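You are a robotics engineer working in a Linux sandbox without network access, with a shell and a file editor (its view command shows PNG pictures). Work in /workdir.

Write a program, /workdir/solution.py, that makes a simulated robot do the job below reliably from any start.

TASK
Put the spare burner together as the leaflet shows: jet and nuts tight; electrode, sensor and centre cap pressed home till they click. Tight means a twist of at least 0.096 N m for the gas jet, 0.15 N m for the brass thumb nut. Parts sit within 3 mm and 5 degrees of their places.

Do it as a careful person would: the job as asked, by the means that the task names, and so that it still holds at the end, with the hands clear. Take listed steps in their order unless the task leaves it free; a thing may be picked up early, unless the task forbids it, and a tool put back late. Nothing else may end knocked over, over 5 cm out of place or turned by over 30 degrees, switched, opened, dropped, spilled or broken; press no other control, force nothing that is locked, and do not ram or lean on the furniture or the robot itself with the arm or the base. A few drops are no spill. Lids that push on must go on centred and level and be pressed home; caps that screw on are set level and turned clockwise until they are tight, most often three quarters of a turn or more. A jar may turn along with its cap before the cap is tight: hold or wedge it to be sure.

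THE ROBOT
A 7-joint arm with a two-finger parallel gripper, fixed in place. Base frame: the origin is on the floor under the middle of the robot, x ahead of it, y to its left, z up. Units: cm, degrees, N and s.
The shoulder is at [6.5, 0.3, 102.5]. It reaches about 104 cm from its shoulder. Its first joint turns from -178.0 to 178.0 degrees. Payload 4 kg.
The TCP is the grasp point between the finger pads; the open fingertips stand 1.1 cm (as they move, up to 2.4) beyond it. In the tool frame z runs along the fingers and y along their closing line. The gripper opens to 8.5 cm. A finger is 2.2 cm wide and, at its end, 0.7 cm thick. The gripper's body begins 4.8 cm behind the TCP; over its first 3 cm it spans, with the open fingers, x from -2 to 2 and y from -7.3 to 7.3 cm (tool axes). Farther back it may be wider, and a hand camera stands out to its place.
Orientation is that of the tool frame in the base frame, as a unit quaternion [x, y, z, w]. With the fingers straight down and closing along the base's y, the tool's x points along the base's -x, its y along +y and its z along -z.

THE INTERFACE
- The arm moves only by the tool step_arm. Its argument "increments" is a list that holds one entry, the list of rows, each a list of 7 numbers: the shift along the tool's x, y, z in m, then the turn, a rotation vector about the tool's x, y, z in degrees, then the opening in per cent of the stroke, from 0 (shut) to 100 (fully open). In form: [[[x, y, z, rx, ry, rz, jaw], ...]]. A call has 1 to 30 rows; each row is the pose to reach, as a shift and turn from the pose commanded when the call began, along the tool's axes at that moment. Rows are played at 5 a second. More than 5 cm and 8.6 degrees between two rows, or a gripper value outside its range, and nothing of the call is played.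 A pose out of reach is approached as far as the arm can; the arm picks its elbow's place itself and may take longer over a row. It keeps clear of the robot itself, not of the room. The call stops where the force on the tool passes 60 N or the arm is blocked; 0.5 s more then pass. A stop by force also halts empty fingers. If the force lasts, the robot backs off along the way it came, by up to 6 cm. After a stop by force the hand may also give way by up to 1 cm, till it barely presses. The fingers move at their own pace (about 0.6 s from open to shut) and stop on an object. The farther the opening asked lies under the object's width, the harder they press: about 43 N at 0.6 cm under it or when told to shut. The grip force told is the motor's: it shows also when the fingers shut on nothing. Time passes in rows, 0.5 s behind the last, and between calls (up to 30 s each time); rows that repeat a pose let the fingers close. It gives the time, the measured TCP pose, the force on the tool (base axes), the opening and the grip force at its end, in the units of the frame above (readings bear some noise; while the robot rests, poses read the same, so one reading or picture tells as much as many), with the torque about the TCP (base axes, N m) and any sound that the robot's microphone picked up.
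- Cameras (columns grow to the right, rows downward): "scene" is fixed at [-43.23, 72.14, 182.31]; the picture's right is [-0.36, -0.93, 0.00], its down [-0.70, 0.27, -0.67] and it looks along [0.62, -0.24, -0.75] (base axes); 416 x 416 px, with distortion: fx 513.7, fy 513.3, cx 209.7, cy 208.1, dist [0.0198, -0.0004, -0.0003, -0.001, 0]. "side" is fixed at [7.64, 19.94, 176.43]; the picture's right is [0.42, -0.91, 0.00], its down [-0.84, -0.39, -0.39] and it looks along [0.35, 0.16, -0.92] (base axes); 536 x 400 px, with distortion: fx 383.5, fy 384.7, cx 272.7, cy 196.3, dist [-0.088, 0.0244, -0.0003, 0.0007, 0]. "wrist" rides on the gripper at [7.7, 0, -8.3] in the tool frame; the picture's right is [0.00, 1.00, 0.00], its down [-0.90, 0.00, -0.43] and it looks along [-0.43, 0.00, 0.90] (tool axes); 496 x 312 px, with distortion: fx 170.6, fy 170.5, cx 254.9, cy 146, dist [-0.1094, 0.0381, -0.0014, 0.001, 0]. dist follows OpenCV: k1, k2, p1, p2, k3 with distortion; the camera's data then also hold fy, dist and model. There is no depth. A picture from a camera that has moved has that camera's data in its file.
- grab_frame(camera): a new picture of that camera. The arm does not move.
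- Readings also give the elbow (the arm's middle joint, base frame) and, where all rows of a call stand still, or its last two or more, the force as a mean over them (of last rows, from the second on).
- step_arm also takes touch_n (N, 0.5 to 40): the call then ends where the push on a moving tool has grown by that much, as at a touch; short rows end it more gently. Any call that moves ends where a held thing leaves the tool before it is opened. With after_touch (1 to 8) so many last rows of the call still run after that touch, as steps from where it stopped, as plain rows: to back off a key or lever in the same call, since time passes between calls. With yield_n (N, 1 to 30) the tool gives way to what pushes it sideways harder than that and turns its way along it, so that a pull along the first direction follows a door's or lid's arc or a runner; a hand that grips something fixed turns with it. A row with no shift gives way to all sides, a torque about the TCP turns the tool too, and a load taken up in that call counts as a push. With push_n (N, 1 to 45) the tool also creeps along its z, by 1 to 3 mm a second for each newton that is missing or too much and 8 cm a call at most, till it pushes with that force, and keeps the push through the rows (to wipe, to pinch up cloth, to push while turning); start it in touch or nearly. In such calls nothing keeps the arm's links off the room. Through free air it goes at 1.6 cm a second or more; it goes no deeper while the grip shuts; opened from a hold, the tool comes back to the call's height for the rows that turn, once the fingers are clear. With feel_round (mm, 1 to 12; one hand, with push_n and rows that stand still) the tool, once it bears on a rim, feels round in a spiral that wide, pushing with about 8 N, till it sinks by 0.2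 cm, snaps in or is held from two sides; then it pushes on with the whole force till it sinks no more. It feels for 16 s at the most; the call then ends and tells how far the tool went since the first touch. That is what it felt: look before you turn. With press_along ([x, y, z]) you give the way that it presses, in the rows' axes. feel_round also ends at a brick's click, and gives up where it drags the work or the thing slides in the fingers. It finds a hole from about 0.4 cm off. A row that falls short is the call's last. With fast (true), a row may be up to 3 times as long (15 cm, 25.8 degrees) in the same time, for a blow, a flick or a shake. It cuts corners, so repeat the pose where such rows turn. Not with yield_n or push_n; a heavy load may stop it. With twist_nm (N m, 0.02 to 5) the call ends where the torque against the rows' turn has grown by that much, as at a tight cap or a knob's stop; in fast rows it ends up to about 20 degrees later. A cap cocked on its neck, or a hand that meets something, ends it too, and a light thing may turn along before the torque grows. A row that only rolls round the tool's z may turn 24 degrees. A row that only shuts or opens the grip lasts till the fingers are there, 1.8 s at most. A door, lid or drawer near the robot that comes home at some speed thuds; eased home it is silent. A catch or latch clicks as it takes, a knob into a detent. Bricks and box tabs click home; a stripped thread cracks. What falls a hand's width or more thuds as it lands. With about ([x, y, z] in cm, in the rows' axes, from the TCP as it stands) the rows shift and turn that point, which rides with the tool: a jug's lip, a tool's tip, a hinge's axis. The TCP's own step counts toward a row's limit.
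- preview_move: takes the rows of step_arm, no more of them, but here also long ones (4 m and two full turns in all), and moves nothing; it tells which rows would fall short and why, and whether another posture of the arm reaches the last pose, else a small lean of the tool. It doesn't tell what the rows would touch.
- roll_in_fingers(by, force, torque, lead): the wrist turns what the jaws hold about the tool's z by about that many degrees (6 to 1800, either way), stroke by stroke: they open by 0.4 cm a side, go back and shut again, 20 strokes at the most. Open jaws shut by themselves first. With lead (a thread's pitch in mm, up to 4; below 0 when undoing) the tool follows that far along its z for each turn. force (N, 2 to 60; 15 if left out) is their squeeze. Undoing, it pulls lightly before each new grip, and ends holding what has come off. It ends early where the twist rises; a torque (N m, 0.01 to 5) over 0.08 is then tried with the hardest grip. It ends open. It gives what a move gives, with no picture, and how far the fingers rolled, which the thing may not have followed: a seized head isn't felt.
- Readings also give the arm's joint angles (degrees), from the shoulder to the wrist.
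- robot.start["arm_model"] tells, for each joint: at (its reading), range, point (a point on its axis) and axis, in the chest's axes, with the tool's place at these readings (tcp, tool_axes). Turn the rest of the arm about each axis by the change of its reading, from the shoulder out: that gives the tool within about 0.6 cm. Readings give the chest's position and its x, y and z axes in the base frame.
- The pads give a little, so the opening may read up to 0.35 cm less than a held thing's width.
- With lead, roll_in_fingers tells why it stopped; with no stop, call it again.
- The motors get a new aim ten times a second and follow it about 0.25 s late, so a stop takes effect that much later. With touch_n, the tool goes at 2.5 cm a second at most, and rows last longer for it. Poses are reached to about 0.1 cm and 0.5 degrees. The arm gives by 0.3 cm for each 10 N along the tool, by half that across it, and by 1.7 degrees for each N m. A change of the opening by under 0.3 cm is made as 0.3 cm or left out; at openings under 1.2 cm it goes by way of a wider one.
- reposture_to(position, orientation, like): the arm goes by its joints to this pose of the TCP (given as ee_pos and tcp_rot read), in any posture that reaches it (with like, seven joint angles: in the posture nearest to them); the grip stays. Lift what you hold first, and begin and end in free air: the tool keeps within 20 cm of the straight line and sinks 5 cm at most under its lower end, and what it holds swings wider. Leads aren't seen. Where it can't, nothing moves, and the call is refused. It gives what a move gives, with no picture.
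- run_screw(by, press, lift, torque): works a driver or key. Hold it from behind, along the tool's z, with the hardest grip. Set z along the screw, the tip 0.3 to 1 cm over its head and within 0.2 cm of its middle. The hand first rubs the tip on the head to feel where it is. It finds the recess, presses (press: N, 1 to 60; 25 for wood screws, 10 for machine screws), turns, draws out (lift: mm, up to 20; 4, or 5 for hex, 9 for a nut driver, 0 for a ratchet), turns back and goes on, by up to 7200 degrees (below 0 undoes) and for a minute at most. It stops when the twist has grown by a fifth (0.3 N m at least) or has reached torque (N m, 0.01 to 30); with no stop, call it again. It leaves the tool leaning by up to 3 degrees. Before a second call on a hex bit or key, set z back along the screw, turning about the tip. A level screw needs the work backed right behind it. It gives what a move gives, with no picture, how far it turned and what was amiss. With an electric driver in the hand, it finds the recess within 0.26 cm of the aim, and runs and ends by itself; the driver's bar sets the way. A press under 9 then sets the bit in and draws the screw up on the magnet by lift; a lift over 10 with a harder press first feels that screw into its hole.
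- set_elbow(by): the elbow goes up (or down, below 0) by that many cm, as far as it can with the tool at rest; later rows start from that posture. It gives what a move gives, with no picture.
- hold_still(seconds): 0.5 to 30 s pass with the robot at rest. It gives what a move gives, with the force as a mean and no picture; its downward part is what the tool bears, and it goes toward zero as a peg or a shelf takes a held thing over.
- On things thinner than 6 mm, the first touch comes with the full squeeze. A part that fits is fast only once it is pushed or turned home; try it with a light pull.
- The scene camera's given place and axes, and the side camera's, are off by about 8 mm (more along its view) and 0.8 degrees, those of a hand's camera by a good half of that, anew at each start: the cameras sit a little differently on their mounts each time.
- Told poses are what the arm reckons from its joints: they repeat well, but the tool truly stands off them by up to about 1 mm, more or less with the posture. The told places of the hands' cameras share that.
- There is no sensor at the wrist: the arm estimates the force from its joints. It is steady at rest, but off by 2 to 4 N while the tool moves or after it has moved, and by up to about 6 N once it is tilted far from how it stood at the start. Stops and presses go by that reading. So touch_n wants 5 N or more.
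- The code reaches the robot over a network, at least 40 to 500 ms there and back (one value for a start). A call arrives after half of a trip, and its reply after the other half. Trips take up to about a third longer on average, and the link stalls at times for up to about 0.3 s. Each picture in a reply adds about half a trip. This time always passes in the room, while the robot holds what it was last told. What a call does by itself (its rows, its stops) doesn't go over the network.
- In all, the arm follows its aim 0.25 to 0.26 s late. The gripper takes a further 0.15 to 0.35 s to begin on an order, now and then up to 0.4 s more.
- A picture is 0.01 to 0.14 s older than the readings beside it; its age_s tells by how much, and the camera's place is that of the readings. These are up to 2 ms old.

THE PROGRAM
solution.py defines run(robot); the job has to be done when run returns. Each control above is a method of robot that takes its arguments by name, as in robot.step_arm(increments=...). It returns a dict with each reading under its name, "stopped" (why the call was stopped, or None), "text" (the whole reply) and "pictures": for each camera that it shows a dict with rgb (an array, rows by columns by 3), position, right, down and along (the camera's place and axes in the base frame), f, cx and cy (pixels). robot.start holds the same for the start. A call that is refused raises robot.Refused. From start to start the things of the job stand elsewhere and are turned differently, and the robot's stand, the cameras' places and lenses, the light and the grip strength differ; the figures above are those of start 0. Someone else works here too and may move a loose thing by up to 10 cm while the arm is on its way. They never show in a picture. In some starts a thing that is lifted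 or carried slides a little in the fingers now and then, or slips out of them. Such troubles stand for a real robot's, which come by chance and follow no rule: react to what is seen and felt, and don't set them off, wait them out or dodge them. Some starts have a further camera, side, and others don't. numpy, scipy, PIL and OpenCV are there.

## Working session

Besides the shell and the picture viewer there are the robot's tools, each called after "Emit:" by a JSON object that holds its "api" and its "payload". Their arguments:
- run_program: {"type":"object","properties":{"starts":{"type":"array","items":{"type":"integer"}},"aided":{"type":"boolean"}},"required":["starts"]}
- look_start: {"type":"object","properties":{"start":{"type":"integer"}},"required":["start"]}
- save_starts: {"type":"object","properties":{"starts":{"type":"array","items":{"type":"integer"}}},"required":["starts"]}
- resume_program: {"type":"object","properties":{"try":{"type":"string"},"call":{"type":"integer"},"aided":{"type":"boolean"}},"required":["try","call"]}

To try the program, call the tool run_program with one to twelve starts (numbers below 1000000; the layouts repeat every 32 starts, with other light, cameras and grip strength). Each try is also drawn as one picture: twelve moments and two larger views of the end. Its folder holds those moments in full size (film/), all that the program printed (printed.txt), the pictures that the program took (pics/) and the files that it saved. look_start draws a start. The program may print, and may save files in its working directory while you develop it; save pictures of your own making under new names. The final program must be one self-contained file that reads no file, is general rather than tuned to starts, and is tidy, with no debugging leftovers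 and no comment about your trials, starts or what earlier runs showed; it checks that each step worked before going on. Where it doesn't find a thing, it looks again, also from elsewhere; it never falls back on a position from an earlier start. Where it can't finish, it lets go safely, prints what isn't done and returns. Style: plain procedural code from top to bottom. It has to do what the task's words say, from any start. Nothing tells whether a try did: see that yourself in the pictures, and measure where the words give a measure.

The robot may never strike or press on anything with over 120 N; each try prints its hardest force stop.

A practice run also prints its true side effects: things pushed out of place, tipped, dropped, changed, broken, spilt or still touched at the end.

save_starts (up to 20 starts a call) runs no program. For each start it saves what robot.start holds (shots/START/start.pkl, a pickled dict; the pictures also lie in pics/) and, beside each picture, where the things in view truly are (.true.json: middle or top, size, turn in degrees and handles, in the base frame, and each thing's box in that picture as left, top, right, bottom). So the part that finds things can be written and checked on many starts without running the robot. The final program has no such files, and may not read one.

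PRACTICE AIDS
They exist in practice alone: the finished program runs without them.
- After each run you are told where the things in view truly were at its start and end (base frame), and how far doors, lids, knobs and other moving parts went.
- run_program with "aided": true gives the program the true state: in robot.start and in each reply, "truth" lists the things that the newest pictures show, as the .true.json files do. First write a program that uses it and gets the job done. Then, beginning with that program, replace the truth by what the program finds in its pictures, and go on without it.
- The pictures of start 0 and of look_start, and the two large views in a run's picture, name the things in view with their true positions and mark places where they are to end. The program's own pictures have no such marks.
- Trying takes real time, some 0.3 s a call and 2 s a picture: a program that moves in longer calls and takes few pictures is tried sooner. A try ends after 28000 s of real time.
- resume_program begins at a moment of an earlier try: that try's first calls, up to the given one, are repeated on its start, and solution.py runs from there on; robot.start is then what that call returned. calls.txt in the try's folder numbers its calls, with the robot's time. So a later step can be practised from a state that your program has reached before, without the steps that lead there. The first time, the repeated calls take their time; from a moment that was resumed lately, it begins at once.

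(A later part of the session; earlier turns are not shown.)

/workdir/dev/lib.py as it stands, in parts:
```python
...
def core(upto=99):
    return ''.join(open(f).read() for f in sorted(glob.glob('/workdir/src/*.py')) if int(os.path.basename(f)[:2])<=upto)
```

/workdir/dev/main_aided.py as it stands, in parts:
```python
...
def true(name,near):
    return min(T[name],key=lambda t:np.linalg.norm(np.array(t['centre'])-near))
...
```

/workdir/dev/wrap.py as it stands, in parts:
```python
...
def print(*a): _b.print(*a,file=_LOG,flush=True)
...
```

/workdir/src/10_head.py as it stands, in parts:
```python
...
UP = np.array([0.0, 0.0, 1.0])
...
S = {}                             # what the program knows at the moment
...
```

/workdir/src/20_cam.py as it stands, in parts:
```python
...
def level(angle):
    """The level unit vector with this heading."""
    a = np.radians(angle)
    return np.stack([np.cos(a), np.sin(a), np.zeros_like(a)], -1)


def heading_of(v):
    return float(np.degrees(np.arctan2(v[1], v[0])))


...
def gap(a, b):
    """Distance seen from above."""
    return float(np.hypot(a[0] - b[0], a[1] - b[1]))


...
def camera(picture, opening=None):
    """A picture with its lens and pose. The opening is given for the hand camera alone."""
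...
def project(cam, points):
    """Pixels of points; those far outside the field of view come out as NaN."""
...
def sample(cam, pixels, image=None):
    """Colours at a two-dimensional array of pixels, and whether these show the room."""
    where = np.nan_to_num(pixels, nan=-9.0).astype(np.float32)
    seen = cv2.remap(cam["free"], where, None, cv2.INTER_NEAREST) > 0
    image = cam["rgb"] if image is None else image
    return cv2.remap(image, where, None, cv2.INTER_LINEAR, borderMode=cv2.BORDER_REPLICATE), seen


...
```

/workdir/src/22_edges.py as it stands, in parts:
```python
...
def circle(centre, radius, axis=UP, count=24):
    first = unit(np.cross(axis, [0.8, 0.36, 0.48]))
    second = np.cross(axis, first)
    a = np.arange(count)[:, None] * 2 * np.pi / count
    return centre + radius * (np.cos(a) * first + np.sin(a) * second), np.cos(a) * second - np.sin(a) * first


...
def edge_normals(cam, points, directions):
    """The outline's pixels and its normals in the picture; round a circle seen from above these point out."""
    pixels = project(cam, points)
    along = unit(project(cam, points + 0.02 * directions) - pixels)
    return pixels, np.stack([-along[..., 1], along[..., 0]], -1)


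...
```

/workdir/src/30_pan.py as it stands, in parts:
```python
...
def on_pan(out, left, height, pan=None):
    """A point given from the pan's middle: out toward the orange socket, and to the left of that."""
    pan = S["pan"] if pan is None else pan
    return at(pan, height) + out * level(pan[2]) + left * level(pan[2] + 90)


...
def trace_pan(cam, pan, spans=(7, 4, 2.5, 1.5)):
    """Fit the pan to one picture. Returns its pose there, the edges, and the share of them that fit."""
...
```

```bash
cd /workdir; sed -e 's/#[0-9]* pic.*//' runs/016_start1/log.txt | grep -v '^ *$' | awk '/== spark electrode/{f=1} f{print; n++} n>9{exit}' | cut -c1-250;  sed -e 's/#[0-9]* pic.*//' runs/016_start7/log.txt | grep -v '^ *$' | awk '/== centre cap/{f=1} f{print; n++} n>9{exit}' | cut -c1-250; sed -e 's/#[0-9]* pic.*//' runs/016_start10/log.txt | grep -v '^ *$' | awk '/== spark guard/{f=1} f{print; n++} n>9{exit}' | cut -c1-250; echo; grep -E "roll|screwed [a-z ]* \[" runs/016_start1/log.txt | sed -e 's/p=.*Mz/Mz/' | cut -c1-300
```

```text
== spark electrode
  #86 step  t=257.2 p=[39.72, 53.37, 85.99] h=120.8 F=[0.8, 0.8, -1.7] Mz=-0.06 o=5.28 g=0.1 q3,7=-29,50 
  #87 step  t=259.3 p=[55.29, 52.79, 86.01] h=138.3 F=[0.3, 0.3, -0.7] Mz=0.13 o=3.49 g=0.1 q3,7=-29,91 ['out of reach, approached as far as the arm can: row 5 (row 5: joint 4 at its end (1 is at the shoulder); short by 3.2 cm and 4.0 degrees)']
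  #89 step  t=260.7 p=[55.35, 52.8, 85.9] h=138.3 F=[1.3, 0.3, 0.9] Mz=0.14 o=3.49 g=0.0 q3,7=-28,91 ['out of reach, approached as far as the arm can: row 1 (row 1: joint 4 at its end (1 is at the shoulder); short by 2.9 cm and 1.0 degrees)']
  #91 step {'touch_n': 7} t=262.1 p=[55.49, 52.84, 85.48] h=138.3 F=[0.8, 1.6, 0.2] Mz=0.1 o=3.49 g=0.1 q3,7=-28,91 ['out of reach, approached as far as the arm can: row 2 (row 2: joint 4 at its end (1 is at the shoulder); short by 0.6 cm and 0.0 deg
  #92 step  t=263.9 p=[55.44, 52.75, 85.53] h=138.3 F=[0.7, 0.9, -0.2] Mz=0.02 o=0.0 g=36.0 q3,7=-28,91 
    grip spark electrode [60.7, 55.6, 77.0] yaw -14.0 tilt 0 in tool [-2.05  5.58  8.56]
MISSED 0.0
  #94 step  t=265.9 p=[55.44, 52.75, 85.52] h=138.3 F=[0.7, 1.0, -0.1] Mz=0.03 o=3.49 g=0.0 q3,7=-28,91 
  #95 step  t=267.0 p=[55.41, 52.73, 85.91] h=138.3 F=[1.2, 0.8, -0.1] Mz=0.11 o=3.49 g=0.0 q3,7=-28,91 
== centre cap
  #216 step  t=688.3 p=[40.47, 47.59, 86.05] h=-55.4 F=[-0.2, -1.1, -0.1] Mz=-0.09 o=4.06 g=0.1 q3,7=17,-101 
  #217 step  t=693.9 p=[61.67, 43.12, 85.7] h=86.3 F=[-0.3, -0.6, -0.4] Mz=-0.04 o=7.06 g=0.2 q3,7=-12,46 ['out of reach, approached as far as the arm can: row 21 (row 21: joint 4 at its end (1 is at the shoulder); short by 0.7 cm and 4.0 degrees)', 
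  #219 step  t=696.3 p=[61.53, 43.91, 85.45] h=86.3 F=[-1.0, 0.6, 0.3] Mz=0.02 o=7.06 g=0.0 q3,7=-11,46 ['out of reach, approached as far as the arm can: row 1 (row 1: joint 4 at its end (1 is at the shoulder); short by 0.8 cm and 0.0 degrees)', 'the
  #221 step {'touch_n': 7} t=699.7 p=[63.25, 45.59, 80.65] h=86.3 F=[-2.3, -1.0, 0.3] Mz=0.06 o=7.06 g=0.0 q3,7=-7,48 ['out of reach, approached as far as the arm can: row 12 (row 12: joint 4 at its end (1 is at the shoulder); short by 0.6 cm and 0.0
  #222 step  t=701.3 p=[63.26, 45.56, 80.66] h=86.3 F=[-1.4, -1.5, 0.6] Mz=-0.01 o=0.0 g=28.5 q3,7=-7,48 ['stops so far: 2']
    grip centre cap [61.2, 53.8, 74.7] yaw -18.0 tilt 0 in tool [ 8.04 -2.61  6.02]
MISSED 0.0
  #224 step  t=703.3 p=[63.26, 45.56, 80.67] h=86.3 F=[-1.4, -1.5, 0.6] Mz=0.0 o=7.06 g=0.1 q3,7=-7,48 ['stops so far: 2']
  #225 step  t=705.0 p=[63.1, 45.53, 82.43] h=86.3 F=[-1.9, -1.1, -0.2] Mz=-0.12 o=7.06 g=0.1 q3,7=-6,48 ['out of reach, approached as far as the arm can: row 1 (row 1: joint 4 at its end (1 is at the shoulder); short by 0.9 cm and 0.0 degrees)', 'st
== spark guard
  #266 step  t=773.1 p=[39.71, 53.41, 86.09] h=134.8 F=[-1.5, -0.2, -1.5] Mz=-0.07 o=6.32 g=0.0 q3,7=-31,63 
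  #267 step  t=775.2 p=[55.21, 52.94, 85.98] h=143.6 F=[-0.6, -0.5, -1.0] Mz=0.03 o=5.17 g=0.1 q3,7=-29,96 ['out of reach, approached as far as the arm can: row 5 (row 5: joint 4 at its end (1 is at the shoulder); short by 4.0 cm and 2.0 degrees)']
  #269 step  t=776.7 p=[55.4, 52.96, 85.99] h=143.7 F=[-0.4, -1.1, -1.2] Mz=-0.1 o=5.12 g=0.1 q3,7=-29,96 ['out of reach, approached as far as the arm can: row 1 (row 1: joint 4 at its end (1 is at the shoulder); short by 3.4 cm and 1.0 degrees)']
  #271 step {'touch_n': 7} t=778.1 p=[55.46, 52.93, 85.85] h=143.6 F=[-0.3, -0.7, -1.6] Mz=-0.07 o=5.12 g=0.1 q3,7=-29,96 ['out of reach, approached as far as the arm can: row 1 (row 1: joint 4 at its end (1 is at the shoulder); short by 0.4 cm and 1
  #272 step  t=779.9 p=[55.27, 52.83, 85.78] h=143.6 F=[-1.8, -0.4, -2.1] Mz=-0.08 o=0.0 g=24.3 q3,7=-29,96 
    grip spark guard [61.8, 55.8, 77.1] yaw 139.0 tilt 0 in tool [-3.45  6.23  8.72]
MISSED 0.0
  #274 step  t=782.1 p=[55.35, 52.81, 85.87] h=143.6 F=[-2.0, -0.3, -0.7] Mz=-0.05 o=5.12 g=0.0 q3,7=-29,96 
  #275 step  t=783.1 p=[55.35, 52.8, 85.84] h=143.6 F=[-1.9, -0.4, -0.6] Mz=-0.05 o=5.12 g=0.1 q3,7=-29,96 ['out of reach, approached as far as the arm can: row 1 (row 1: joint 4 at its end (1 is at the shoulder); short by 0.3 cm and 1.0 degrees)']

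  #50 roll {'by': 1800, 'force': 15, 'torque': 0.16, 'lead': 1.5} t=121.4 Mz=0.02 o=3.2 g=0.1 q3,7=26,-160 ['fingers rolled: 950.0', 'strokes: 6']
    screwed gas jet [39.7, 53.4, 76.6] yaw -147.0 tilt 0 in tool [-0.06  0.05  1.91]
  #52 roll {'by': 1800, 'force': 15, 'torque': 0.16, 'lead': 1.5} t=161.2 Mz=-0.05 o=3.17 g=0.1 q3,7=13,-104 ['fingers rolled: 322.0', 'strokes: 4', 'stopped: the twist at the wrist rose to the torque asked for']
    screwed gas jet [39.7, 53.4, 76.4] yaw -145.0 tilt 0 in tool [ 0.03 -0.    2.03]
  #54 roll {'by': 90, 'force': 15, 'torque': 0.3, 'lead': 1.5} t=173.1 Mz=0.03 o=3.2 g=0.0 q3,7=14,-107 ['fingers rolled: 2.0', 'strokes: 2', 'stopped: the twist at the wrist rose to the torque asked for']
    over-screwed gas jet [39.7, 53.4, 76.4] yaw -147.0 tilt 0 in tool [ 0.05 -0.    2.04]
  #56 roll {'by': 90, 'force': 15, 'torque': 0.45, 'lead': 1.5} t=184.8 Mz=0.07 o=3.2 g=0.0 q3,7=14,-108 ['fingers rolled: 1.0', 'strokes: 2', 'stopped: the twist at the wrist rose to the torque asked for']
    over-screwed gas jet [39.7, 53.4, 76.4] yaw -147.0 tilt 0 in tool [0.05 0.   2.06]
  #58 roll {'by': 90, 'force': 15, 'torque': 0.7, 'lead': 1.5} t=207.7 Mz=0.0 o=3.23 g=0.1 q3,7=21,-134 ['fingers rolled: 90.0', 'strokes: 3']
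    over-screwed gas jet [39.7, 53.4, 76.4] yaw -147.0 tilt 0 in tool [-0.01  0.01  2.06]
  #60 roll {'by': 90, 'force': 15, 'torque': 1.0, 'lead': 1.5} t=222.5 Mz=-0.05 o=3.55 g=0.1 q3,7=27,-159 ['fingers rolled: 90.0', 'strokes: 2']
    over-screwed gas jet [39.7, 53.4, 76.4] yaw -147.0 tilt 0 in tool [0.01 0.03 2.09]
  #195 roll {'by': 1800, 'force': 15, 'torque': 0.25, 'lead': 1.0} t=434.5 Mz=-0.04 o=3.52 g=0.0 q3,7=25,-163 ['fingers rolled: 920.0', 'strokes: 6']
    screwed brass thumb nut [33.8, 59.1, 79.6] yaw 3.0 tilt 0 in tool [0.09 0.06 2.56]
  #197 roll {'by': 1800, 'force': 15, 'torque': 0.25, 'lead': 1.0} t=505.5 Mz=-0.07 o=3.52 g=0.0 q3,7=26,-163 ['fingers rolled: 900.0', 'strokes: 6']
    screwed brass thumb nut [33.8, 59.1, 79.3] yaw -177.0 tilt 0 in tool [0.03 0.07 2.65]
  #199 roll {'by': 1800, 'force': 15, 'torque': 0.25, 'lead': 1.0} t=553.6 Mz=-0.09 o=3.52 g=0.1 q3,7=-10,-8 ['fingers rolled: 361.0', 'strokes: 5', 'stopped: the twist at the wrist rose to the torque asked for']
    screwed brass thumb nut [33.8, 59.2, 79.2] yaw 174.0 tilt 0 in tool [ 0.06 -0.09  2.7 ]
  #221 roll {'by': 1800, 'force': 15, 'torque': 0.25, 'lead': 1.0} t=641.4 Mz=0.12 o=3.52 g=0.1 q3,7=32,-163 ['fingers rolled: 940.0', 'strokes: 6']
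    screwed brass thumb nut [45.5, 47.6, 79.6] yaw 28.0 tilt 0 in tool [0.02 0.   2.4 ]
  #223 roll {'by': 1800, 'force': 15, 'torque': 0.25, 'lead': 1.0} t=712.2 Mz=0.1 o=3.52 g=0.0 q3,7=32,-164 ['fingers rolled: 900.0', 'strokes: 6']
    screwed brass thumb nut [45.5, 47.6, 79.3] yaw -153.0 tilt 0 in tool [-0.08  0.05  2.45]
  #225 roll {'by': 1800, 'force': 15, 'torque': 0.25, 'lead': 1.0} t=763.6 Mz=-0.03 o=3.52 g=0.1 q3,7=-9,-9 ['fingers rolled: 413.0', 'strokes: 5', 'stopped: the twist at the wrist rose to the torque asked for']
    screwed brass thumb nut [45.5, 47.6, 79.2] yaw 158.0 tilt 0 in tool [ 0.01 -0.03  2.47]
  #227 roll {'by': 90, 'force': 15, 'torque': 0.3, 'lead': 1.0} t=775.2 Mz=-0.09 o=3.52 g=0.1 q3,7=-8,-11 ['fingers rolled: 1.0', 'strokes: 2', 'stopped: the twist at the wrist rose to the torque asked for']
    over-screwed brass thumb nut [45.5, 47.6, 79.2] yaw 156.0 tilt 0 in tool [-0.   -0.02  2.47]
  #229 roll {'by': 90, 'force': 15, 'torque': 0.45, 'lead': 1.0} t=787.1 Mz=-0.14 o=3.52 g=0.0 q3,7=-6,-19 ['fingers rolled: 1.0', 'strokes: 2', 'stopped: the twist at the wrist rose to the torque asked for']
    over-screwed brass thumb nut [45.5, 47.6, 79.2] yaw 147.0 tilt 0 in tool [-0.01 -0.02  2.49]
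  #231 roll {'by': 90, 'force': 15, 'torque': 0.7, 'lead': 1.0} t=803.2 Mz=0.03 o=3.52 g=0.1 q3,7=17,-103 ['fingers rolled: 90.0', 'strokes: 3']
    over-screwed brass thumb nut [45.5, 47.6, 79.2] yaw 141.0 tilt 0 in tool [ 0.   -0.02  2.47]
  #233 roll {'by': 90, 'force': 15, 'torque': 1.0, 'lead': 1.0} t=819.1 Mz=-0.04 o=3.55 g=0.0 q3,7=23,-129 ['fingers rolled: 90.0', 'strokes: 2']
    over-screwed brass thumb nut [45.5, 47.6, 79.2] yaw 141.0 tilt 0 in tool [-0.13  0.04  2.44]
```

```bash
cd /workdir; cat > dev/t_cal.py <<'E'
import sys; sys.path.insert(0,'/workdir/dev'); from lib import *; exec(core()); import pickle
ims=[]
for s in sys.argv[1:]:
    d=pickle.load(open(glob.glob(f'/workdir/runs/016_start{s}/log.pkl')[0],'rb'))['pics']; S['mount']=np.zeros(6)
    t=[t for t in d[1]['truth'] if t['name']=='burner pan'][0]; pan=np.array([*t['centre'][:2],t['yaw']+90]); row=[]
    for k in (1,2,3):
        cam=camera(d[k]['pic'],8.52); p,e,share=trace_pan(cam,pan); print(s,k,(p-pan).round(2),round(share,2))
        im=cv2.resize((255*(d[k]['pic']['rgb'][:,:,::-1]/255.)**.7).astype(np.uint8),None,fx=2,fy=2,interpolation=cv2.INTER_CUBIC)
        for q,w in zip(e[0],e[2]):
            if w>.5: cv2.circle(im,tuple((q*2+.5).astype(int)),1,(0,255,0),-1)
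        row.append(im[0:450,260:760])
    ims.append(np.hstack(row))
cv2.imwrite('/workdir/dev/v.png',np.vstack(ims))
E
python3 dev/t_cal.py 2 6 8
```

```text
2 1 [-0.58  0.26  1.16] 0.72
2 2 [-0.48  0.24  1.33] 0.54
2 3 [ 0.12  0.52 -0.75] 0.55
6 1 [-0.3   0.17  0.79] 0.66
6 2 [-0.24  0.13  1.06] 0.55
6 3 [0.38 0.19 1.87] 0.5
8 1 [0.32 0.74 0.29] 0.99
8 2 [ 0.41  0.42 -0.37] 0.48
8 3 [ 0.49 -0.28  1.35] 0.52
```

View /workdir/dev/v.png

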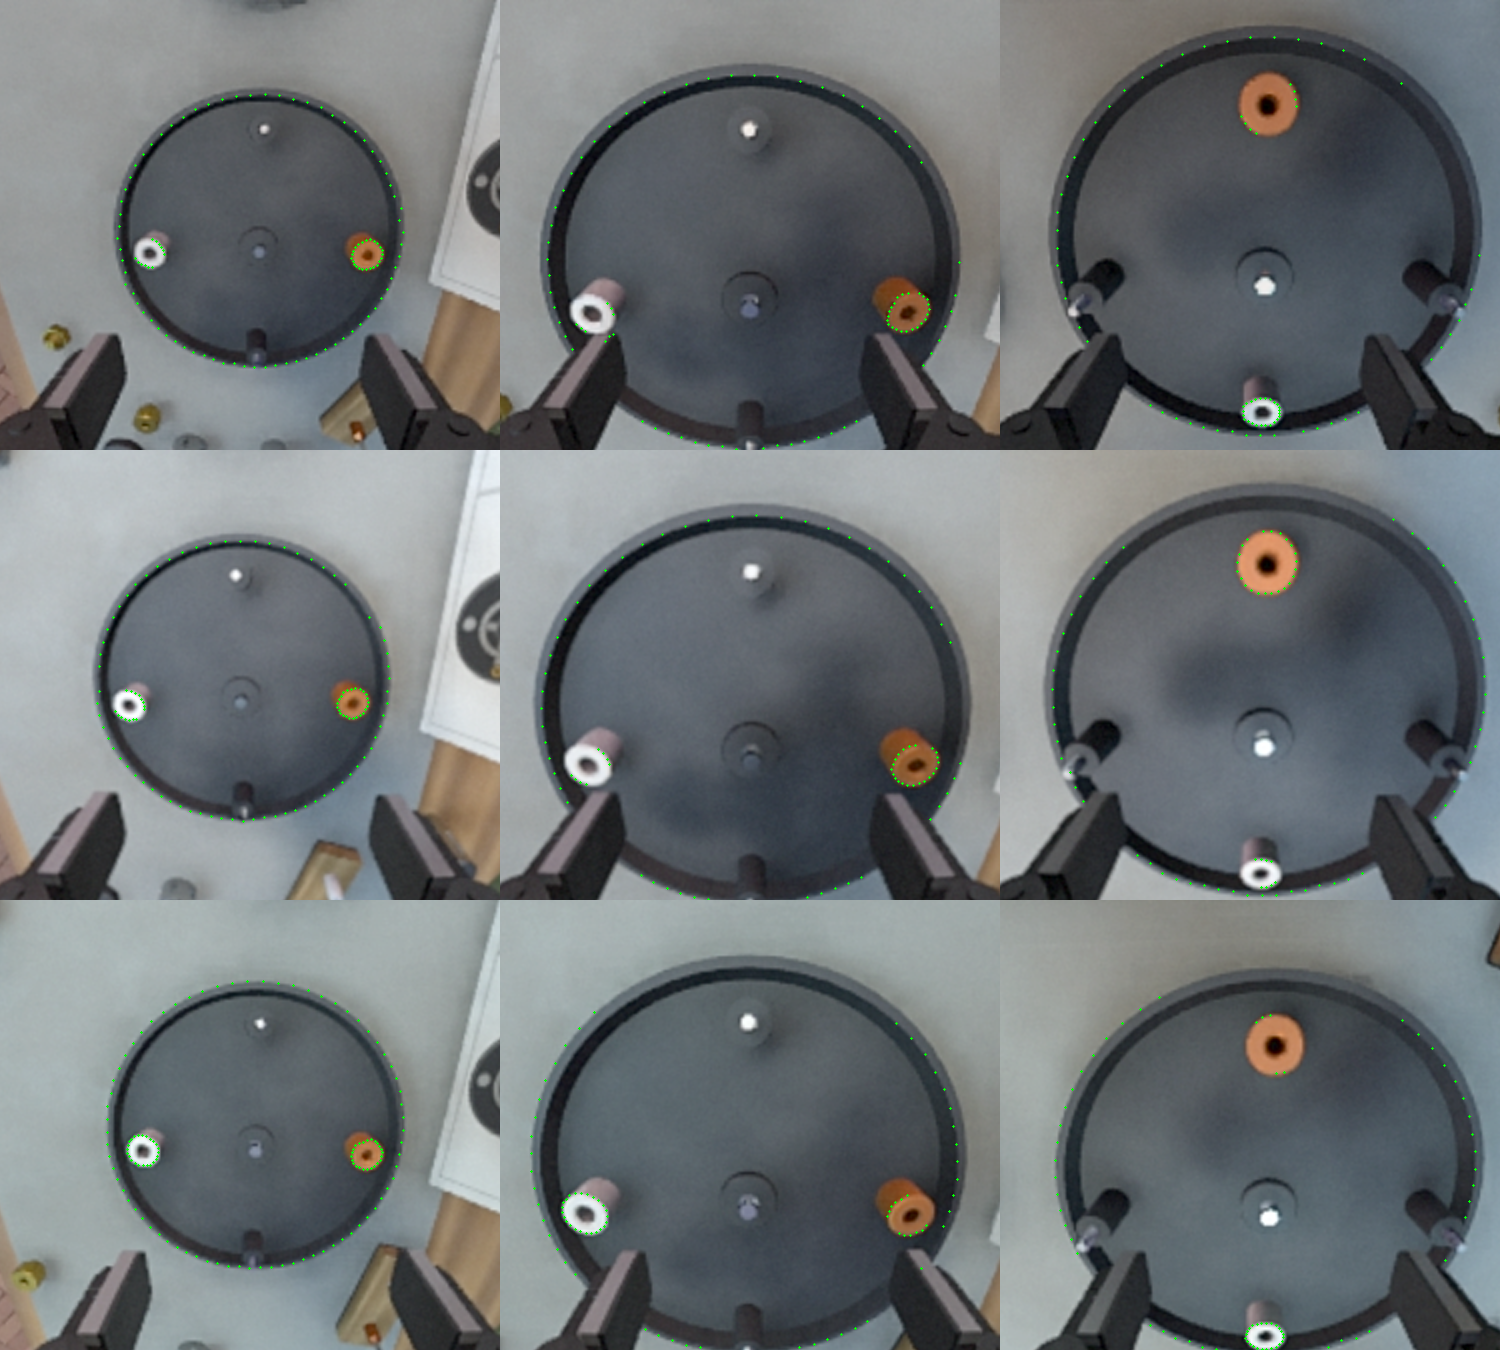

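```bash
cd /workdir; python3 - <<'E'
import pickle,json,glob,numpy as np
st=pickle.load(open('shots/0/start.pkl','rb')); m=st['arm_model']
print({k:v for k,v in m.items() if k!='joints'} if isinstance(m,dict) else m)
for j in m['joints']: print(j)
D={}
for s in range(32):
    T={}
    for f in glob.glob(f'shots/{s}/pics/*.true.json'):
        d=json.load(open(f)); d=d if isinstance(d,list) else d.get('things',d)
        for t in d: T[(t['name'],tuple(t['centre']))]=t
    for (n,c),t in T.items(): D.setdefault(n,[]).append(np.hypot(c[0]-6.5,c[1]-.3))
for n,v in D.items():
    if len(v)>20: print(n,len(v),np.sort(v)[:3].round(),np.sort(v)[-8:].round())
E
for s in 0 1 4 5 6 7 9 10 11; do grep -E "^    (grip|lift|over) " runs/016_start$s/log.txt | awk '{print}' | python3 -c "
import sys,re,numpy as np
L=[(l.split()[0],' '.join(l.split('[')[0].split()[1:]),int(re.search(r'tilt (\d+)',l).group(1)),np.array(l.split('tool [')[1].strip(' ]\n').split(),float)) for l in sys.stdin]
for a,b,c in zip(L,L[1:],L[2:]):
    if (a[0],b[0],c[0])==('grip','lift','over') and (max(abs(a[3]-b[3]).max(),abs(a[3]-c[3]).max())>.16 or max(b[2],c[2])>1): print($s,a,b[2:],c[2:])
"; done
```

```text
{'at': [119.03, -45.07, 79.43, 91.32, 44.51, 96.46, 142.45], 'range': [[-175.0, 175.0], [-126.0, 126.0], [-175.0, 175.0], [2.0, 145.0], [-175.0, 175.0], [-117.0, 117.0], [-175.0, 175.0]], 'point': [[6.0, 0.0, -12.84], [6.47, 0.26, 0.0], [14.25, -12.45, 14.86], [21.16, -25.14, 30.16], [37.28, -12.21, 32.97], [45.62, -5.8, 34.17], [45.64, -5.78, 17.43]], 'axis': [[0.0, 0.0, 1.0], [-0.8744, -0.4853, 0.0], [-0.3435, 0.619, -0.7063], [-0.4974, 0.518, 0.6959], [-0.7885, -0.6045, -0.1136], [-0.6083, 0.7937, -0.0008], [-0.0014, -0.0001, 1.0]], 'slides': [False, False, False, False, False, False, False], 'tcp': [45.66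, -5.78, 3.22], 'tool_axes': [[-1.0, 0.0014, -0.0014], [0.0014, 1.0, 0.0001], [0.0014, 0.0001, -1.0]]}
9 ('grip', 'spark guard', 0, array([0.09, 0.01, 3.86])) (0, array([0.1 , 0.02, 3.87])) (0, array([0.32, 0.06, 3.78]))Traceback (most recent call last):
  File "<stdin>", line 4, in <module>
KeyError: 'joints'
```

```bash
cd /workdir; f(){ sed -e 's/#[0-9]* pic.*//' runs/016_start$1/log.txt | grep -v '^ *$' | awk "/== $2/{f=1;next} /^==/{f=0} f" | awk '/    over /{g=1} g' | sed -e 's/ Mz=.*o=/ o=/' -e 's/ q3,7=[-0-9,]*//' -e "s/'stops so far: [0-9]*'//" -e 's/ h=[-0-9.]*//' | cut -c1-170; }; grep "pan true" runs/016_start10/log.txt; f 10 "flame sensor"; f 4 "spark electrode"; f 0 "flame sensor"
```

```text
pan true [{'name': 'burner pan', 'centre': [39.7, 53.4, 76.5], 'size': [21.2, 21.2, 5.0], 'yaw': -45.0, 'tilt': 0, 'foot_top_z': [74.0, 79.0]}]
    over flame sensor [45.2, 59.0, 79.9] yaw -26.0 tilt 0 in tool [ 0.14 -0.05  1.75]
  #127 step  t=268.6 p=[45.28, 58.95, 81.68] F=[-0.4, 0.6, -0.8] o=1.28 g=30.1 
  #128 step {'touch_n': 5} t=270.9 p=[45.3, 58.94, 81.02] F=[1.5, 0.3, 0.2] o=1.28 g=29.8 ["stopped in row 8: TOUCH"]
    foot at touch 2.75 expected 1.7
    touch flame sensor [45.2, 59.0, 79.3] yaw -26.0 tilt 0 in tool [ 0.12 -0.03  1.72]
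  #130 step  t=272.3 p=[45.29, 58.89, 80.98] F=[1.4, -0.7, 2.1] o=1.28 g=30.0 
  #131 step  t=273.2 p=[45.3, 58.92, 80.79] F=[0.0, -1.7, 0.7] o=1.28 g=30.0 
  #132 step  t=274.2 p=[45.3, 58.92, 80.76] F=[-0.6, -2.6, 1.5] o=1.28 g=30.0 
  #133 step  t=275.1 p=[45.25, 58.96, 80.47] F=[0.0, -2.1, -1.0] o=1.28 g=29.6 
    press in grip False
    pressed flame sensor [45.2, 59.0, 78.7] yaw -27.0 tilt 2 in tool [ 0.08 -0.    1.77]
  #135 step  t=277.0 p=[45.26, 58.99, 80.46] F=[-0.8, 1.6, -0.9] o=2.45 g=0.1 
  #136 step  t=278.1 p=[45.26, 58.99, 80.45] F=[-0.8, 1.5, -0.9] o=2.45 g=0.1 
  #137 step  t=279.4 p=[45.25, 58.93, 81.77] F=[-0.1, 1.5, -0.6] o=2.45 g=0.1 
  #138 step  t=280.9 p=[45.25, 58.93, 81.79] F=[0.0, 1.5, -0.8] o=0.53 g=27.4 
  #139 step {'touch_n': 5} t=282.6 p=[45.27, 58.96, 81.79] F=[-0.1, 0.8, 0.0] o=0.53 g=27.4 ["stopped in row 5: TOUCH"]
  #140 step  t=283.6 p=[45.27, 58.96, 81.78] F=[-0.3, 0.7, 1.7] o=0.53 g=27.2 
  #141 step  t=284.5 p=[45.27, 58.96, 81.78] F=[-0.6, 0.4, 3.1] o=0.53 g=27.1 
  #142 step  t=285.4 p=[45.27, 58.96, 81.78] F=[-0.9, -0.3, 5.5] o=0.53 g=26.8 
  #143 step  t=286.4 p=[45.28, 58.97, 81.77] F=[-1.2, -0.7, 6.7] o=0.53 g=27.7 
  #144 step  t=287.4 p=[45.28, 58.97, 81.77] F=[-1.3, -1.1, 7.8] o=0.53 g=27.3 
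  #145 step  t=288.3 p=[45.29, 58.98, 81.77] F=[-1.7, -1.4, 9.0] o=0.53 g=27.3 
  #146 step  t=289.2 p=[45.3, 58.99, 81.76] F=[-1.9, -1.8, 10.2] o=0.53 g=27.4 
  #147 step  t=290.2 p=[45.29, 58.96, 81.76] F=[-1.4, -0.8, 11.3] o=0.53 g=27.2 
  #148 step  t=291.2 p=[45.29, 58.96, 81.75] F=[-1.7, -1.0, 13.7] o=0.53 g=27.5 
  #149 step  t=292.1 p=[45.27, 58.97, 81.73] F=[-1.0, -1.2, 14.5] o=0.53 g=27.7 
  #150 step  t=293.1 p=[45.29, 58.98, 81.67] F=[-2.1, -1.0, 14.3] o=0.53 g=27.7 
  #151 step  t=294.0 p=[45.3, 59.01, 81.59] F=[-2.3, -1.0, 14.4] o=0.53 g=27.6 
  #152 step  t=295.0 p=[45.23, 59.01, 81.4] F=[-1.7, -2.1, 15.1] o=0.53 g=27.4 
  #153 step  t=295.9 p=[45.24, 58.99, 81.33] F=[-2.4, -1.4, 14.1] o=0.53 g=27.4 
  #154 step  t=296.9 p=[45.26, 58.97, 81.28] F=[-2.4, -2.0, 15.5] o=0.53 g=27.4 
    press on shoulder False
    pressed flame sensor [45.3, 58.9, 78.1] yaw -33.0 tilt 1 in tool [-0.07 -0.04  3.18]
  #156 step  t=298.2 p=[45.26, 58.95, 81.3] F=[-0.4, 0.3, 1.3] o=0.53 g=27.3 
  #157 step  t=299.4 p=[45.38, 58.94, 81.28] F=[0.4, -1.4, 0.4] o=2.81 g=0.1 
  #158 step  t=300.5 p=[45.26, 58.93, 84.15] F=[0.3, 0.3, -2.2] o=2.81 g=0.0 
    up flame sensor [45.3, 58.9, 78.2] yaw -32.0 tilt 0 in tool [-0.02  0.01  5.95]
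    over spark electrode [34.4, 37.7, 79.7] yaw -40.0 tilt 0 in tool [-0.03 -0.06  1.92]
  #106 step  t=211.6 p=[34.42, 37.76, 81.63] F=[1.6, 0.8, 0.4] o=1.28 g=39.9 
  #107 step {'touch_n': 5} t=214.1 p=[34.29, 37.86, 80.49] F=[0.9, 1.1, -0.4] o=1.28 g=39.8 ["stopped in row 9: TOUCH"]
    foot at touch 2.22 expected 1.7
    touch spark electrode [34.3, 37.8, 78.6] yaw -40.0 tilt 0 in tool [-0.05 -0.04  1.89]
  #109 step  t=215.2 p=[34.3, 37.87, 80.47] F=[-0.3, 1.8, 1.6] o=1.28 g=40.0 
  #110 step  t=216.0 p=[34.28, 37.84, 80.4] F=[-0.6, 2.3, 2.3] o=1.28 g=39.8 
  #111 step  t=216.8 p=[34.3, 37.84, 80.21] F=[-0.5, 1.1, 1.2] o=1.28 g=39.7 
  #112 step  t=217.6 p=[34.28, 37.88, 80.1] F=[-2.6, 1.2, 1.3] o=1.28 g=39.7 
  #113 step  t=218.4 p=[34.29, 37.85, 80.0] F=[-3.5, 0.9, 1.6] o=1.28 g=39.9 
    press in grip False
    pressed spark electrode [34.3, 37.8, 78.1] yaw -40.0 tilt 0 in tool [-0.05 -0.03  1.9 ]
  #115 step  t=220.0 p=[34.45, 37.78, 80.1] F=[0.9, 1.1, 1.0] o=2.52 g=0.0 
  #116 step  t=221.0 p=[34.44, 37.78, 80.1] F=[0.8, 1.0, 1.0] o=2.52 g=0.1 
  #117 step  t=221.8 p=[34.46, 37.78, 82.66] F=[0.3, 1.2, -0.1] o=2.52 g=0.1 
  #118 step  t=222.8 p=[34.38, 37.84, 82.58] F=[2.1, 0.7, 2.3] o=0.24 g=33.6 
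  #119 step {'touch_n': 5} t=224.1 p=[34.37, 37.85, 82.58] F=[1.2, 1.4, 0.6] o=0.24 g=34.2 ["stopped in row 4: TOUCH"]
  #120 step  t=224.9 p=[34.35, 37.76, 82.59] F=[1.4, 1.9, 0.8] o=0.24 g=33.8 
  #121 step  t=225.8 p=[34.41, 37.84, 82.58] F=[0.4, -0.2, 4.1] o=0.24 g=34.2 
  #122 step  t=226.6 p=[34.42, 37.86, 82.58] F=[0.1, -0.2, 5.8] o=0.24 g=33.1 
  #123 step  t=227.4 p=[34.4, 37.86, 82.57] F=[0.5, 0.8, 8.9] o=0.24 g=33.4 
  #124 step  t=228.2 p=[34.39, 37.87, 82.56] F=[0.6, 0.6, 10.9] o=0.24 g=33.7 
  #125 step  t=229.0 p=[34.4, 37.95, 82.55] F=[1.1, 0.6, 12.1] o=0.24 g=34.0 
  #126 step  t=229.8 p=[34.32, 37.83, 82.46] F=[1.1, -0.4, 13.9] o=0.24 g=33.8 ['heard: snap']
    press on shoulder True
    pressed spark electrode [34.2, 37.8, 78.0] yaw -29.0 tilt 1 in tool [ 0.08 -0.11  4.46]
  #128 step  t=230.9 p=[34.32, 37.79, 82.46] F=[0.7, 3.2, 0.1] o=0.24 g=33.4 
  #129 step  t=232.0 p=[34.36, 37.77, 82.56] F=[0.5, 2.2, -0.3] o=2.8 g=0.1 
  #130 step  t=232.8 p=[34.33, 37.76, 83.97] F=[1.0, 0.9, -1.8] o=2.8 g=0.1 
    up spark electrode [34.2, 37.8, 78.0] yaw -29.0 tilt 0 in tool [ 0.1  -0.07  5.97]
    over flame sensor [45.2, 53.8, 80.0] yaw 6.0 tilt 0 in tool [ 0.03 -0.02  1.64]
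  #135 step  t=248.2 p=[45.25, 53.79, 81.67] F=[0.7, -2.9, -1.2] o=1.29 g=42.8 
  #136 step {'touch_n': 5} t=252.1 p=[45.31, 53.87, 79.81] F=[1.6, -2.7, -0.1] o=1.29 g=42.4 ["stopped in row 15: TOUCH"]
    foot at touch 1.54 expected 1.7
    touch flame sensor [45.3, 53.9, 78.2] yaw 6.0 tilt 0 in tool [0.03 0.01 1.61]
  #138 step  t=253.2 p=[45.31, 53.87, 79.81] F=[1.4, -2.9, 1.3] o=1.29 g=42.9 
  #139 step  t=254.0 p=[45.31, 53.87, 79.81] F=[1.1, -3.3, 2.9] o=1.29 g=42.8 
  #140 step  t=254.8 p=[45.31, 53.88, 79.8] F=[0.7, -3.7, 4.3] o=1.29 g=43.1 
  #141 step  t=255.6 p=[45.31, 53.87, 79.8] F=[1.0, -2.9, 6.5] o=1.29 g=42.7 
  #142 step  t=256.4 p=[45.31, 53.87, 79.8] F=[0.7, -3.3, 8.0] o=1.29 g=42.6 
  #143 step  t=257.2 p=[45.31, 53.88, 79.8] F=[0.4, -3.8, 9.2] o=1.29 g=43.3 
  #144 step  t=258.0 p=[45.31, 53.89, 79.79] F=[0.0, -4.3, 10.6] o=1.29 g=43.2 
  #145 step  t=258.8 p=[45.3, 53.89, 79.79] F=[-0.3, -4.7, 11.8] o=1.29 g=42.1 
  #146 step  t=259.6 p=[45.31, 53.9, 79.79] F=[-1.0, -5.6, 14.4] o=1.29 g=43.3 
  #147 step  t=260.4 p=[45.31, 53.9, 79.78] F=[-1.4, -6.2, 15.8] o=1.29 g=42.7 
  #148 step  t=261.3 p=[45.3, 53.9, 79.78] F=[-1.2, -5.4, 16.9] o=1.29 g=42.5 
  #149 step  t=262.1 p=[45.28, 53.86, 79.69] F=[-1.7, -6.1, 17.6] o=1.29 g=43.4 ['heard: snap']
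    press in grip True
    pressed flame sensor [45.3, 53.9, 78.1] yaw 7.0 tilt 0 in tool [0.02 0.03 1.59]
  #151 step  t=263.1 p=[45.29, 53.86, 79.69] F=[3.3, 0.0, 0.0] o=1.29 g=43.0 
  #152 step  t=264.2 p=[45.26, 53.78, 79.68] F=[1.4, -1.5, -0.2] o=2.85 g=0.0 
  #153 step  t=265.4 p=[45.36, 53.88, 84.2] F=[0.4, -3.1, -3.0] o=2.85 g=0.1 
    up flame sensor [45.3, 53.9, 78.1] yaw 7.0 tilt 0 in tool [0.06 0.01 6.1 ]
```

```bash
cd /workdir; python3 - <<'E'
import pickle,json,glob,numpy as np
D={}
for s in range(32):
    T={}
    for f in glob.glob(f'shots/{s}/pics/*.true.json'):
        d=json.load(open(f)); d=d if isinstance(d,list) else d.get('things',d)
        for t in d: T[(t['name'],tuple(t['centre']))]=t
    for (n,c),t in T.items(): D.setdefault(n,[]).append((round(float(np.hypot(c[0]-6.5,c[1]-.3))),s))
for n,v in D.items():
    if len(v)>20: print(n,len(v),sorted(v)[:3],sorted(v)[-8:])
E
for s in 0 1 4 5 6 7 9 10 11; do grep "pan true" runs/016_start$s/log.txt | cut -c35-70| tr '\n' ' '; grep -o "pan \[.*" runs/016_start$s/log.txt | head -1; done
```

```text
air sleeve 32 [(37, 26), (38, 13), (39, 16)] [(64, 31), (65, 12), (66, 30), (69, 18), (70, 29), (73, 0), (75, 28), (80, 15)]
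burner ring 32 [(50, 19), (51, 5), (51, 23)] [(70, 1), (70, 7), (70, 11), (70, 21), (70, 27), (71, 18), (71, 31), (72, 10)]
spark guard 32 [(33, 5), (34, 8), (36, 19)] [(59, 17), (60, 15), (60, 18), (63, 3), (63, 21), (68, 6), (78, 10), (78, 27)]
gas jet 32 [(25, 3), (27, 23), (29, 5)] [(49, 8), (49, 15), (49, 26), (50, 20), (51, 21), (52, 7), (67, 1), (72, 28)]
centre cap 32 [(29, 23), (31, 3), (32, 19)] [(51, 13), (51, 26), (52, 9), (52, 17), (54, 31), (65, 14), (75, 7), (75, 16)]
spark electrode 32 [(51, 23), (57, 3), (58, 5)] [(72, 30), (73, 17), (76, 12), (77, 1), (77, 13), (78, 9), (78, 18), (78, 31)]
flame sensor 32 [(53, 23), (57, 6), (59, 3)] [(74, 13), (74, 30), (75, 31), (76, 9), (77, 12), (77, 17), (78, 18), (80, 1)]
brass thumb nut 64 [(23, 19), (24, 5), (28, 3)] [(54, 16), (55, 28), (57, 0), (57, 16), (57, 31), (59, 25), (60, 27), (65, 11)]
burner pan 21 [(42, 23), (46, 3), (53, 6)] [(60, 22), (60, 27), (60, 30), (61, 9), (61, 20), (63, 15), (65, 17), (65, 31)]
centre': [39.7, 48.4, 76.5], 'size': pan [39.786 48.338 44.864]
centre': [39.7, 53.4, 76.5], 'size': pan [39.69  53.372 45.629]
centre': [39.7, 43.4, 76.5], 'size': pan [39.858 43.355 45.217]
centre': [51.7, 2.6, 76.5], 'size':  pan [5.1709e+01 2.6170e+00 3.0000e-02]
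centre': [29.7, 48.4, 76.5], 'size': pan [29.587 48.292 43.265]
centre': [34.7, 53.4, 76.5], 'size': pan [34.685 53.427 45.185]
centre': [49.7, 43.4, 76.5], 'size': pan [49.527 43.353 43.477]
centre': [39.7, 53.4, 76.5], 'size': pan [39.786 53.418 45.089]
centre': [34.7, 53.4, 76.5], 'size': pan [34.715 53.393 45.025]
```

```bash
cd /workdir; cat > dev/data.py <<'E'
import pickle,glob,os
def load(run):
    d=pickle.load(open(glob.glob(f'/workdir/runs/{run}/log.pkl')[0],'rb'))
    f=f'/workdir/dev/cal_{run}.npy'
    if os.path.exists(f): x=np.load(f); d['mount'],d['pan']=x[:6],x[6:9]
    S['mount'],S['pan']=d['mount'],d['pan']; return d
def cam_of(p): return camera(p['pic'],p['reading']['opening'])
def truth(p,name,near=None):
    L=[t for t in p['truth'] if t['name']==name]
    if not L: return None
    near=p['reading']['ee_pos'] if near is None else near
    t=dict(min(L,key=lambda t:gap(t['centre'],near))); t['foot']=np.array([*t['centre'][:2],t['foot_top_z'][0]]); return t
E
cat > dev/rh.py <<'E'
import sys; sys.path.insert(0,'/workdir/dev'); from lib import *; exec(core()); exec(open('/workdir/dev/data.py').read())
def tens(cam):
    L=np.log(cam['rgb']+15); gx=cv2.Sobel(L,cv2.CV_32F,1,0)/8; gy=cv2.Sobel(L,cv2.CV_32F,0,1)/8
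    xx,yy,xy=(gx*gx).sum(2),(gy*gy).sum(2),(gx*gy).sum(2); n=xx+yy+0.12**2
    return np.dstack([(xx-yy)/n,2*xy/n])
def sup(cam,P,D):
    px,n=edge_normals(cam,P,D); v,seen=sample(cam,px.reshape(-1,px.shape[-2],2),cam['T']); n=n.reshape(v.shape)
    return (np.nan_to_num(v[...,0]*(n[...,0]**2-n[...,1]**2)+v[...,1]*2*n[...,0]*n[...,1])*seen).reshape(P.shape[:-1]),seen.reshape(P.shape[:-1])
spec={'gas jet':(0,2,2.4),'brass thumb nut':(0,2,2.8),'air sleeve':(0,2.5,3.4),'centre cap':(0,3,2),'spark guard':(0,2,6.8),'spark electrode':(0,1.4,5.4),'flame sensor':(0,1.4,5.6),'burner ring':(0,6.5,3.6),'burner pan':(8.5,11.5,3),'sock':(0,1.8,3.4),'post':(0,1.5,5.5),'boss':(0,2,3)}
acc={}; st=.04
for s in (0,1,4,5,7,10,11):
    d=load(f'016_start{s}')
    for i,p in enumerate(d['pics']):
        tag=p['tag'].split(' ',1); jobs=[]
        if tag[0] in('above','hover','grip','lift'):
            t=truth(p,tag[1])
            if t and gap(t['centre'],p['reading']['ee_pos'])<8: jobs=[(tag[1],t['foot'])]
        elif 1<=i<=5: jobs=[('burner pan',on_pan(0,0,0)),('boss',on_pan(0,0,0))]+[('sock',on_pan(o*7.8,0,0)) for o in(1,-1)]+[('post',on_pan(0,o*8.2,0)) for o in(1,-1)]
        if not jobs: continue
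        cam=cam_of(p); cam['T']=tens(cam)
        for name,foot in jobs:
            r0,r1,H=spec[name]; r,h=np.meshgrid(np.arange(r0+st,r1,st),np.arange(-.4,H,st)); a=np.arange(0,360,15.)
            P=foot+r[...,None,None]*level(a)+h[...,None,None]*UP; v,seen=sup(cam,P,level(a+90)+0*P)
            e=cam['origin']-foot; az=heading_of(e); ph=np.degrees(np.arccos(np.clip(r/np.hypot(*e[:2]),0,1)))
            P=foot+r[...,None,None]*level(az+np.stack([ph,-ph],-1))+h[...,None,None]*UP; w,seen2=sup(cam,P,UP+0*P); ok=(ph>40)[...,None]
            A=acc.setdefault(name,[0,0,0,0]); A[0]+=v.sum(-1);A[1]+=seen.sum(-1);A[2]+=(w*ok).sum(-1);A[3]+=(seen2*ok).sum(-1)
tiles=[]
for name,A in acc.items():
    r0,r1,H=spec[name]; out=[]
    for m in (A[0]/np.maximum(A[1],1),A[2]/np.maximum(A[3],1)):
        im=cv2.applyColorMap((np.clip(m[::-1]/max(m.max(),.1),0,1)*255).astype(np.uint8),cv2.COLORMAP_INFERNO); im=cv2.resize(im,None,fx=2.4,fy=2.4)
        for h in np.arange(0,H,.5):
            for r in np.arange(r0,r1,.5): cv2.circle(im,(int((r-r0-st/2)*60),int(im.shape[0]-(h+.4+st/2)*60)),1 if (h%1 or r%1) else 2,(0,255,0),-1)
        out.append(cv2.copyMakeBorder(im,440-im.shape[0],0,0,4,cv2.BORDER_CONSTANT,value=(60,60,60)))
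    im=np.hstack(out[:1] if name in('burner ring','burner pan') else out); cv2.putText(im,name,(2,12),0,.45,(255,255,255),1); tiles.append(im)
    m=A[0]/np.maximum(A[1],1); pk=np.argwhere((m==cv2.dilate(m,np.ones((7,7))))&(m>.3*m.max())); print(name,[(round(r0+st+c*st,2),round(-.4+r*st,2),round(float(m[r,c]),2)) for r,c in sorted(pk.tolist(),key=lambda p:-m[p[0],p[1]])[:7]])
rows=[np.hstack(tiles[:6]),np.hstack(tiles[6:])]; W=max(r.shape[1] for r in rows)
cv2.imwrite('/workdir/dev/v.png',np.vstack([cv2.copyMakeBorder(r,0,0,0,W-r.shape[1],cv2.BORDER_CONSTANT) for r in rows]))
E
time python3 dev/rh.py
```

```text
burner pan [(10.1, 2.08, 0.84), (10.54, 1.96, 0.84), (9.82, 0.92, 0.75), (9.58, 2.88, 0.66), (10.42, 0.16, 0.55), (10.94, -0.24, 0.5), (8.9, 2.92, 0.33)]
boss [(0.4, 2.36, 0.81), (1.2, 0.8, 0.35), (1.48, 0.56, 0.34), (1.6, 1.04, 0.31)]
sock [(1.12, 2.72, 0.92), (0.4, 2.68, 0.89), (1.28, 1.32, 0.35), (1.16, 0.84, 0.34)]
post [(0.2, 4.88, 0.46), (0.92, 1.0, 0.38), (0.28, 3.64, 0.37), (0.28, 3.04, 0.33), (0.24, 5.36, 0.33), (0.28, 4.36, 0.31), (0.76, 3.6, 0.28)]
gas jet [(0.92, 1.04, 0.58), (1.08, 0.8, 0.57), (1.28, 0.44, 0.53), (0.36, 1.68, 0.51), (1.08, -0.04, 0.5), (0.84, 2.36, 0.2)]
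air sleeve [(1.6, 2.48, 0.61), (1.96, 0.08, 0.35), (1.84, -0.32, 0.33), (1.96, 0.8, 0.28), (2.04, 1.16, 0.27), (1.56, 0.04, 0.23), (1.52, 0.68, 0.2)]
spark electrode [(0.68, 3.52, 0.4), (0.64, 2.72, 0.34), (0.56, 1.12, 0.3), (0.2, 4.72, 0.17)]
flame sensor [(0.64, 2.84, 0.46), (0.56, 1.2, 0.4), (0.36, 2.4, 0.4), (0.28, 4.72, 0.28), (0.36, 5.56, 0.14)]
burner ring [(4.72, 1.16, 0.81), (0.92, 2.64, 0.65), (5.2, 1.24, 0.64), (5.08, 0.76, 0.61), (5.52, 0.92, 0.55), (5.48, 0.44, 0.55), (4.96, 0.16, 0.51)]
brass thumb nut [(0.36, 2.0, 0.69), (1.2, 2.04, 0.67), (1.32, 0.8, 0.52), (0.4, 2.76, 0.31), (0.76, 2.56, 0.27), (0.4, 0.88, 0.27), (0.64, -0.4, 0.24)]
centre cap [(2.4, 0.92, 0.78), (2.48, 0.28, 0.62)]
spark guard [(1.28, 6.2, 0.52), (1.44, 5.96, 0.48), (1.36, -0.24, 0.24), (1.48, 2.44, 0.18), (1.32, 2.84, 0.18), (1.44, 3.16, 0.16), (1.4, 2.04, 0.16)]
real	0m29.843s
user	0m29.090s
sys	0m1.298s
```

View /workdir/dev/v.png

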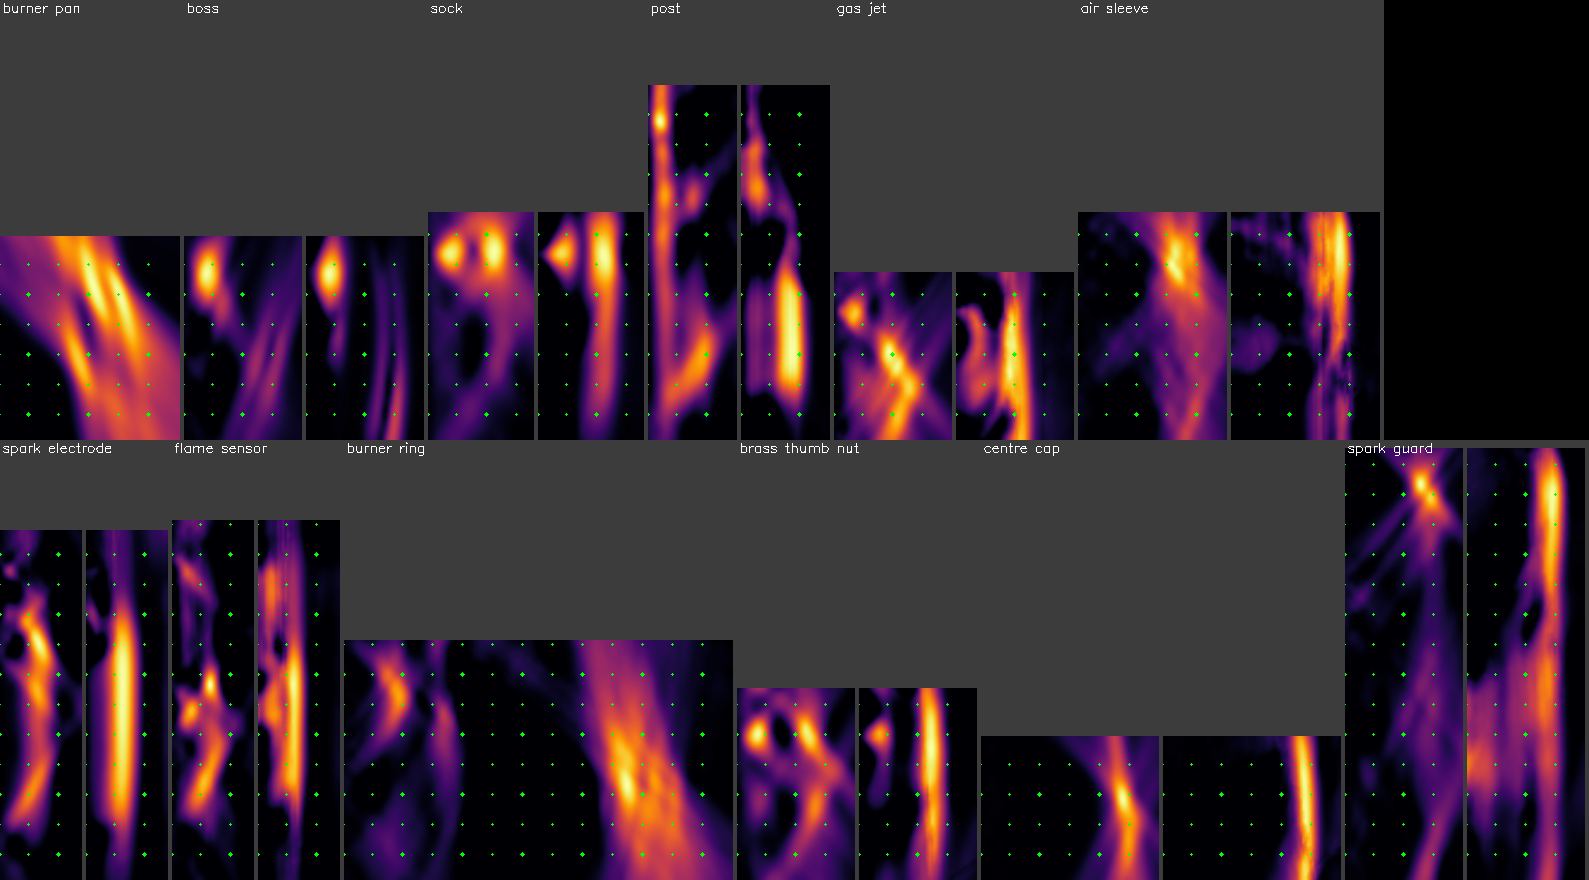

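```bash
cd /workdir; cat > dev/zoom.py <<'E'
import sys; sys.path.insert(0,'/workdir/dev'); from lib import *; exec(core()); exec(open('/workdir/dev/data.py').read())
names=['gas jet','brass thumb nut','air sleeve','centre cap','spark guard','spark electrode','flame sensor','burner ring']
rows=[]
for s,tags in ((0,('above','hover','lift')),(10,('hover','up')),(6,('above',))):
    d=load(f'016_start{s}')
    for tag in tags:
        row=[]
        for n in names:
            ps=[p for p in d['pics'] if p['tag']==tag+' '+n]
            if not ps: row.append(np.zeros((195,195,3),np.uint8)); continue
            p=ps[-1]; cam=cam_of(p); t=truth(p,n); c=np.array(t['centre']); px=project(cam,c); w=(max(t['size'][0]*.8,t['size'][2]*.75)+1.2)*170/((c-cam['origin'])@cam['axes'][:,2]); k=195/w/1.15
            im=cv2.warpAffine(p['pic']['rgb'][:,:,::-1].copy(),np.array([[k,0,97-k*px[0]],[0,k,97-k*px[1]]]),(195,195),flags=cv2.INTER_CUBIC); row.append((255*(im/255.)**.65).astype(np.uint8))
        rows.append(np.hstack(row))
cv2.imwrite('/workdir/dev/v.png',np.vstack(rows))
E
python3 dev/zoom.py
```

```text
(no output)
```

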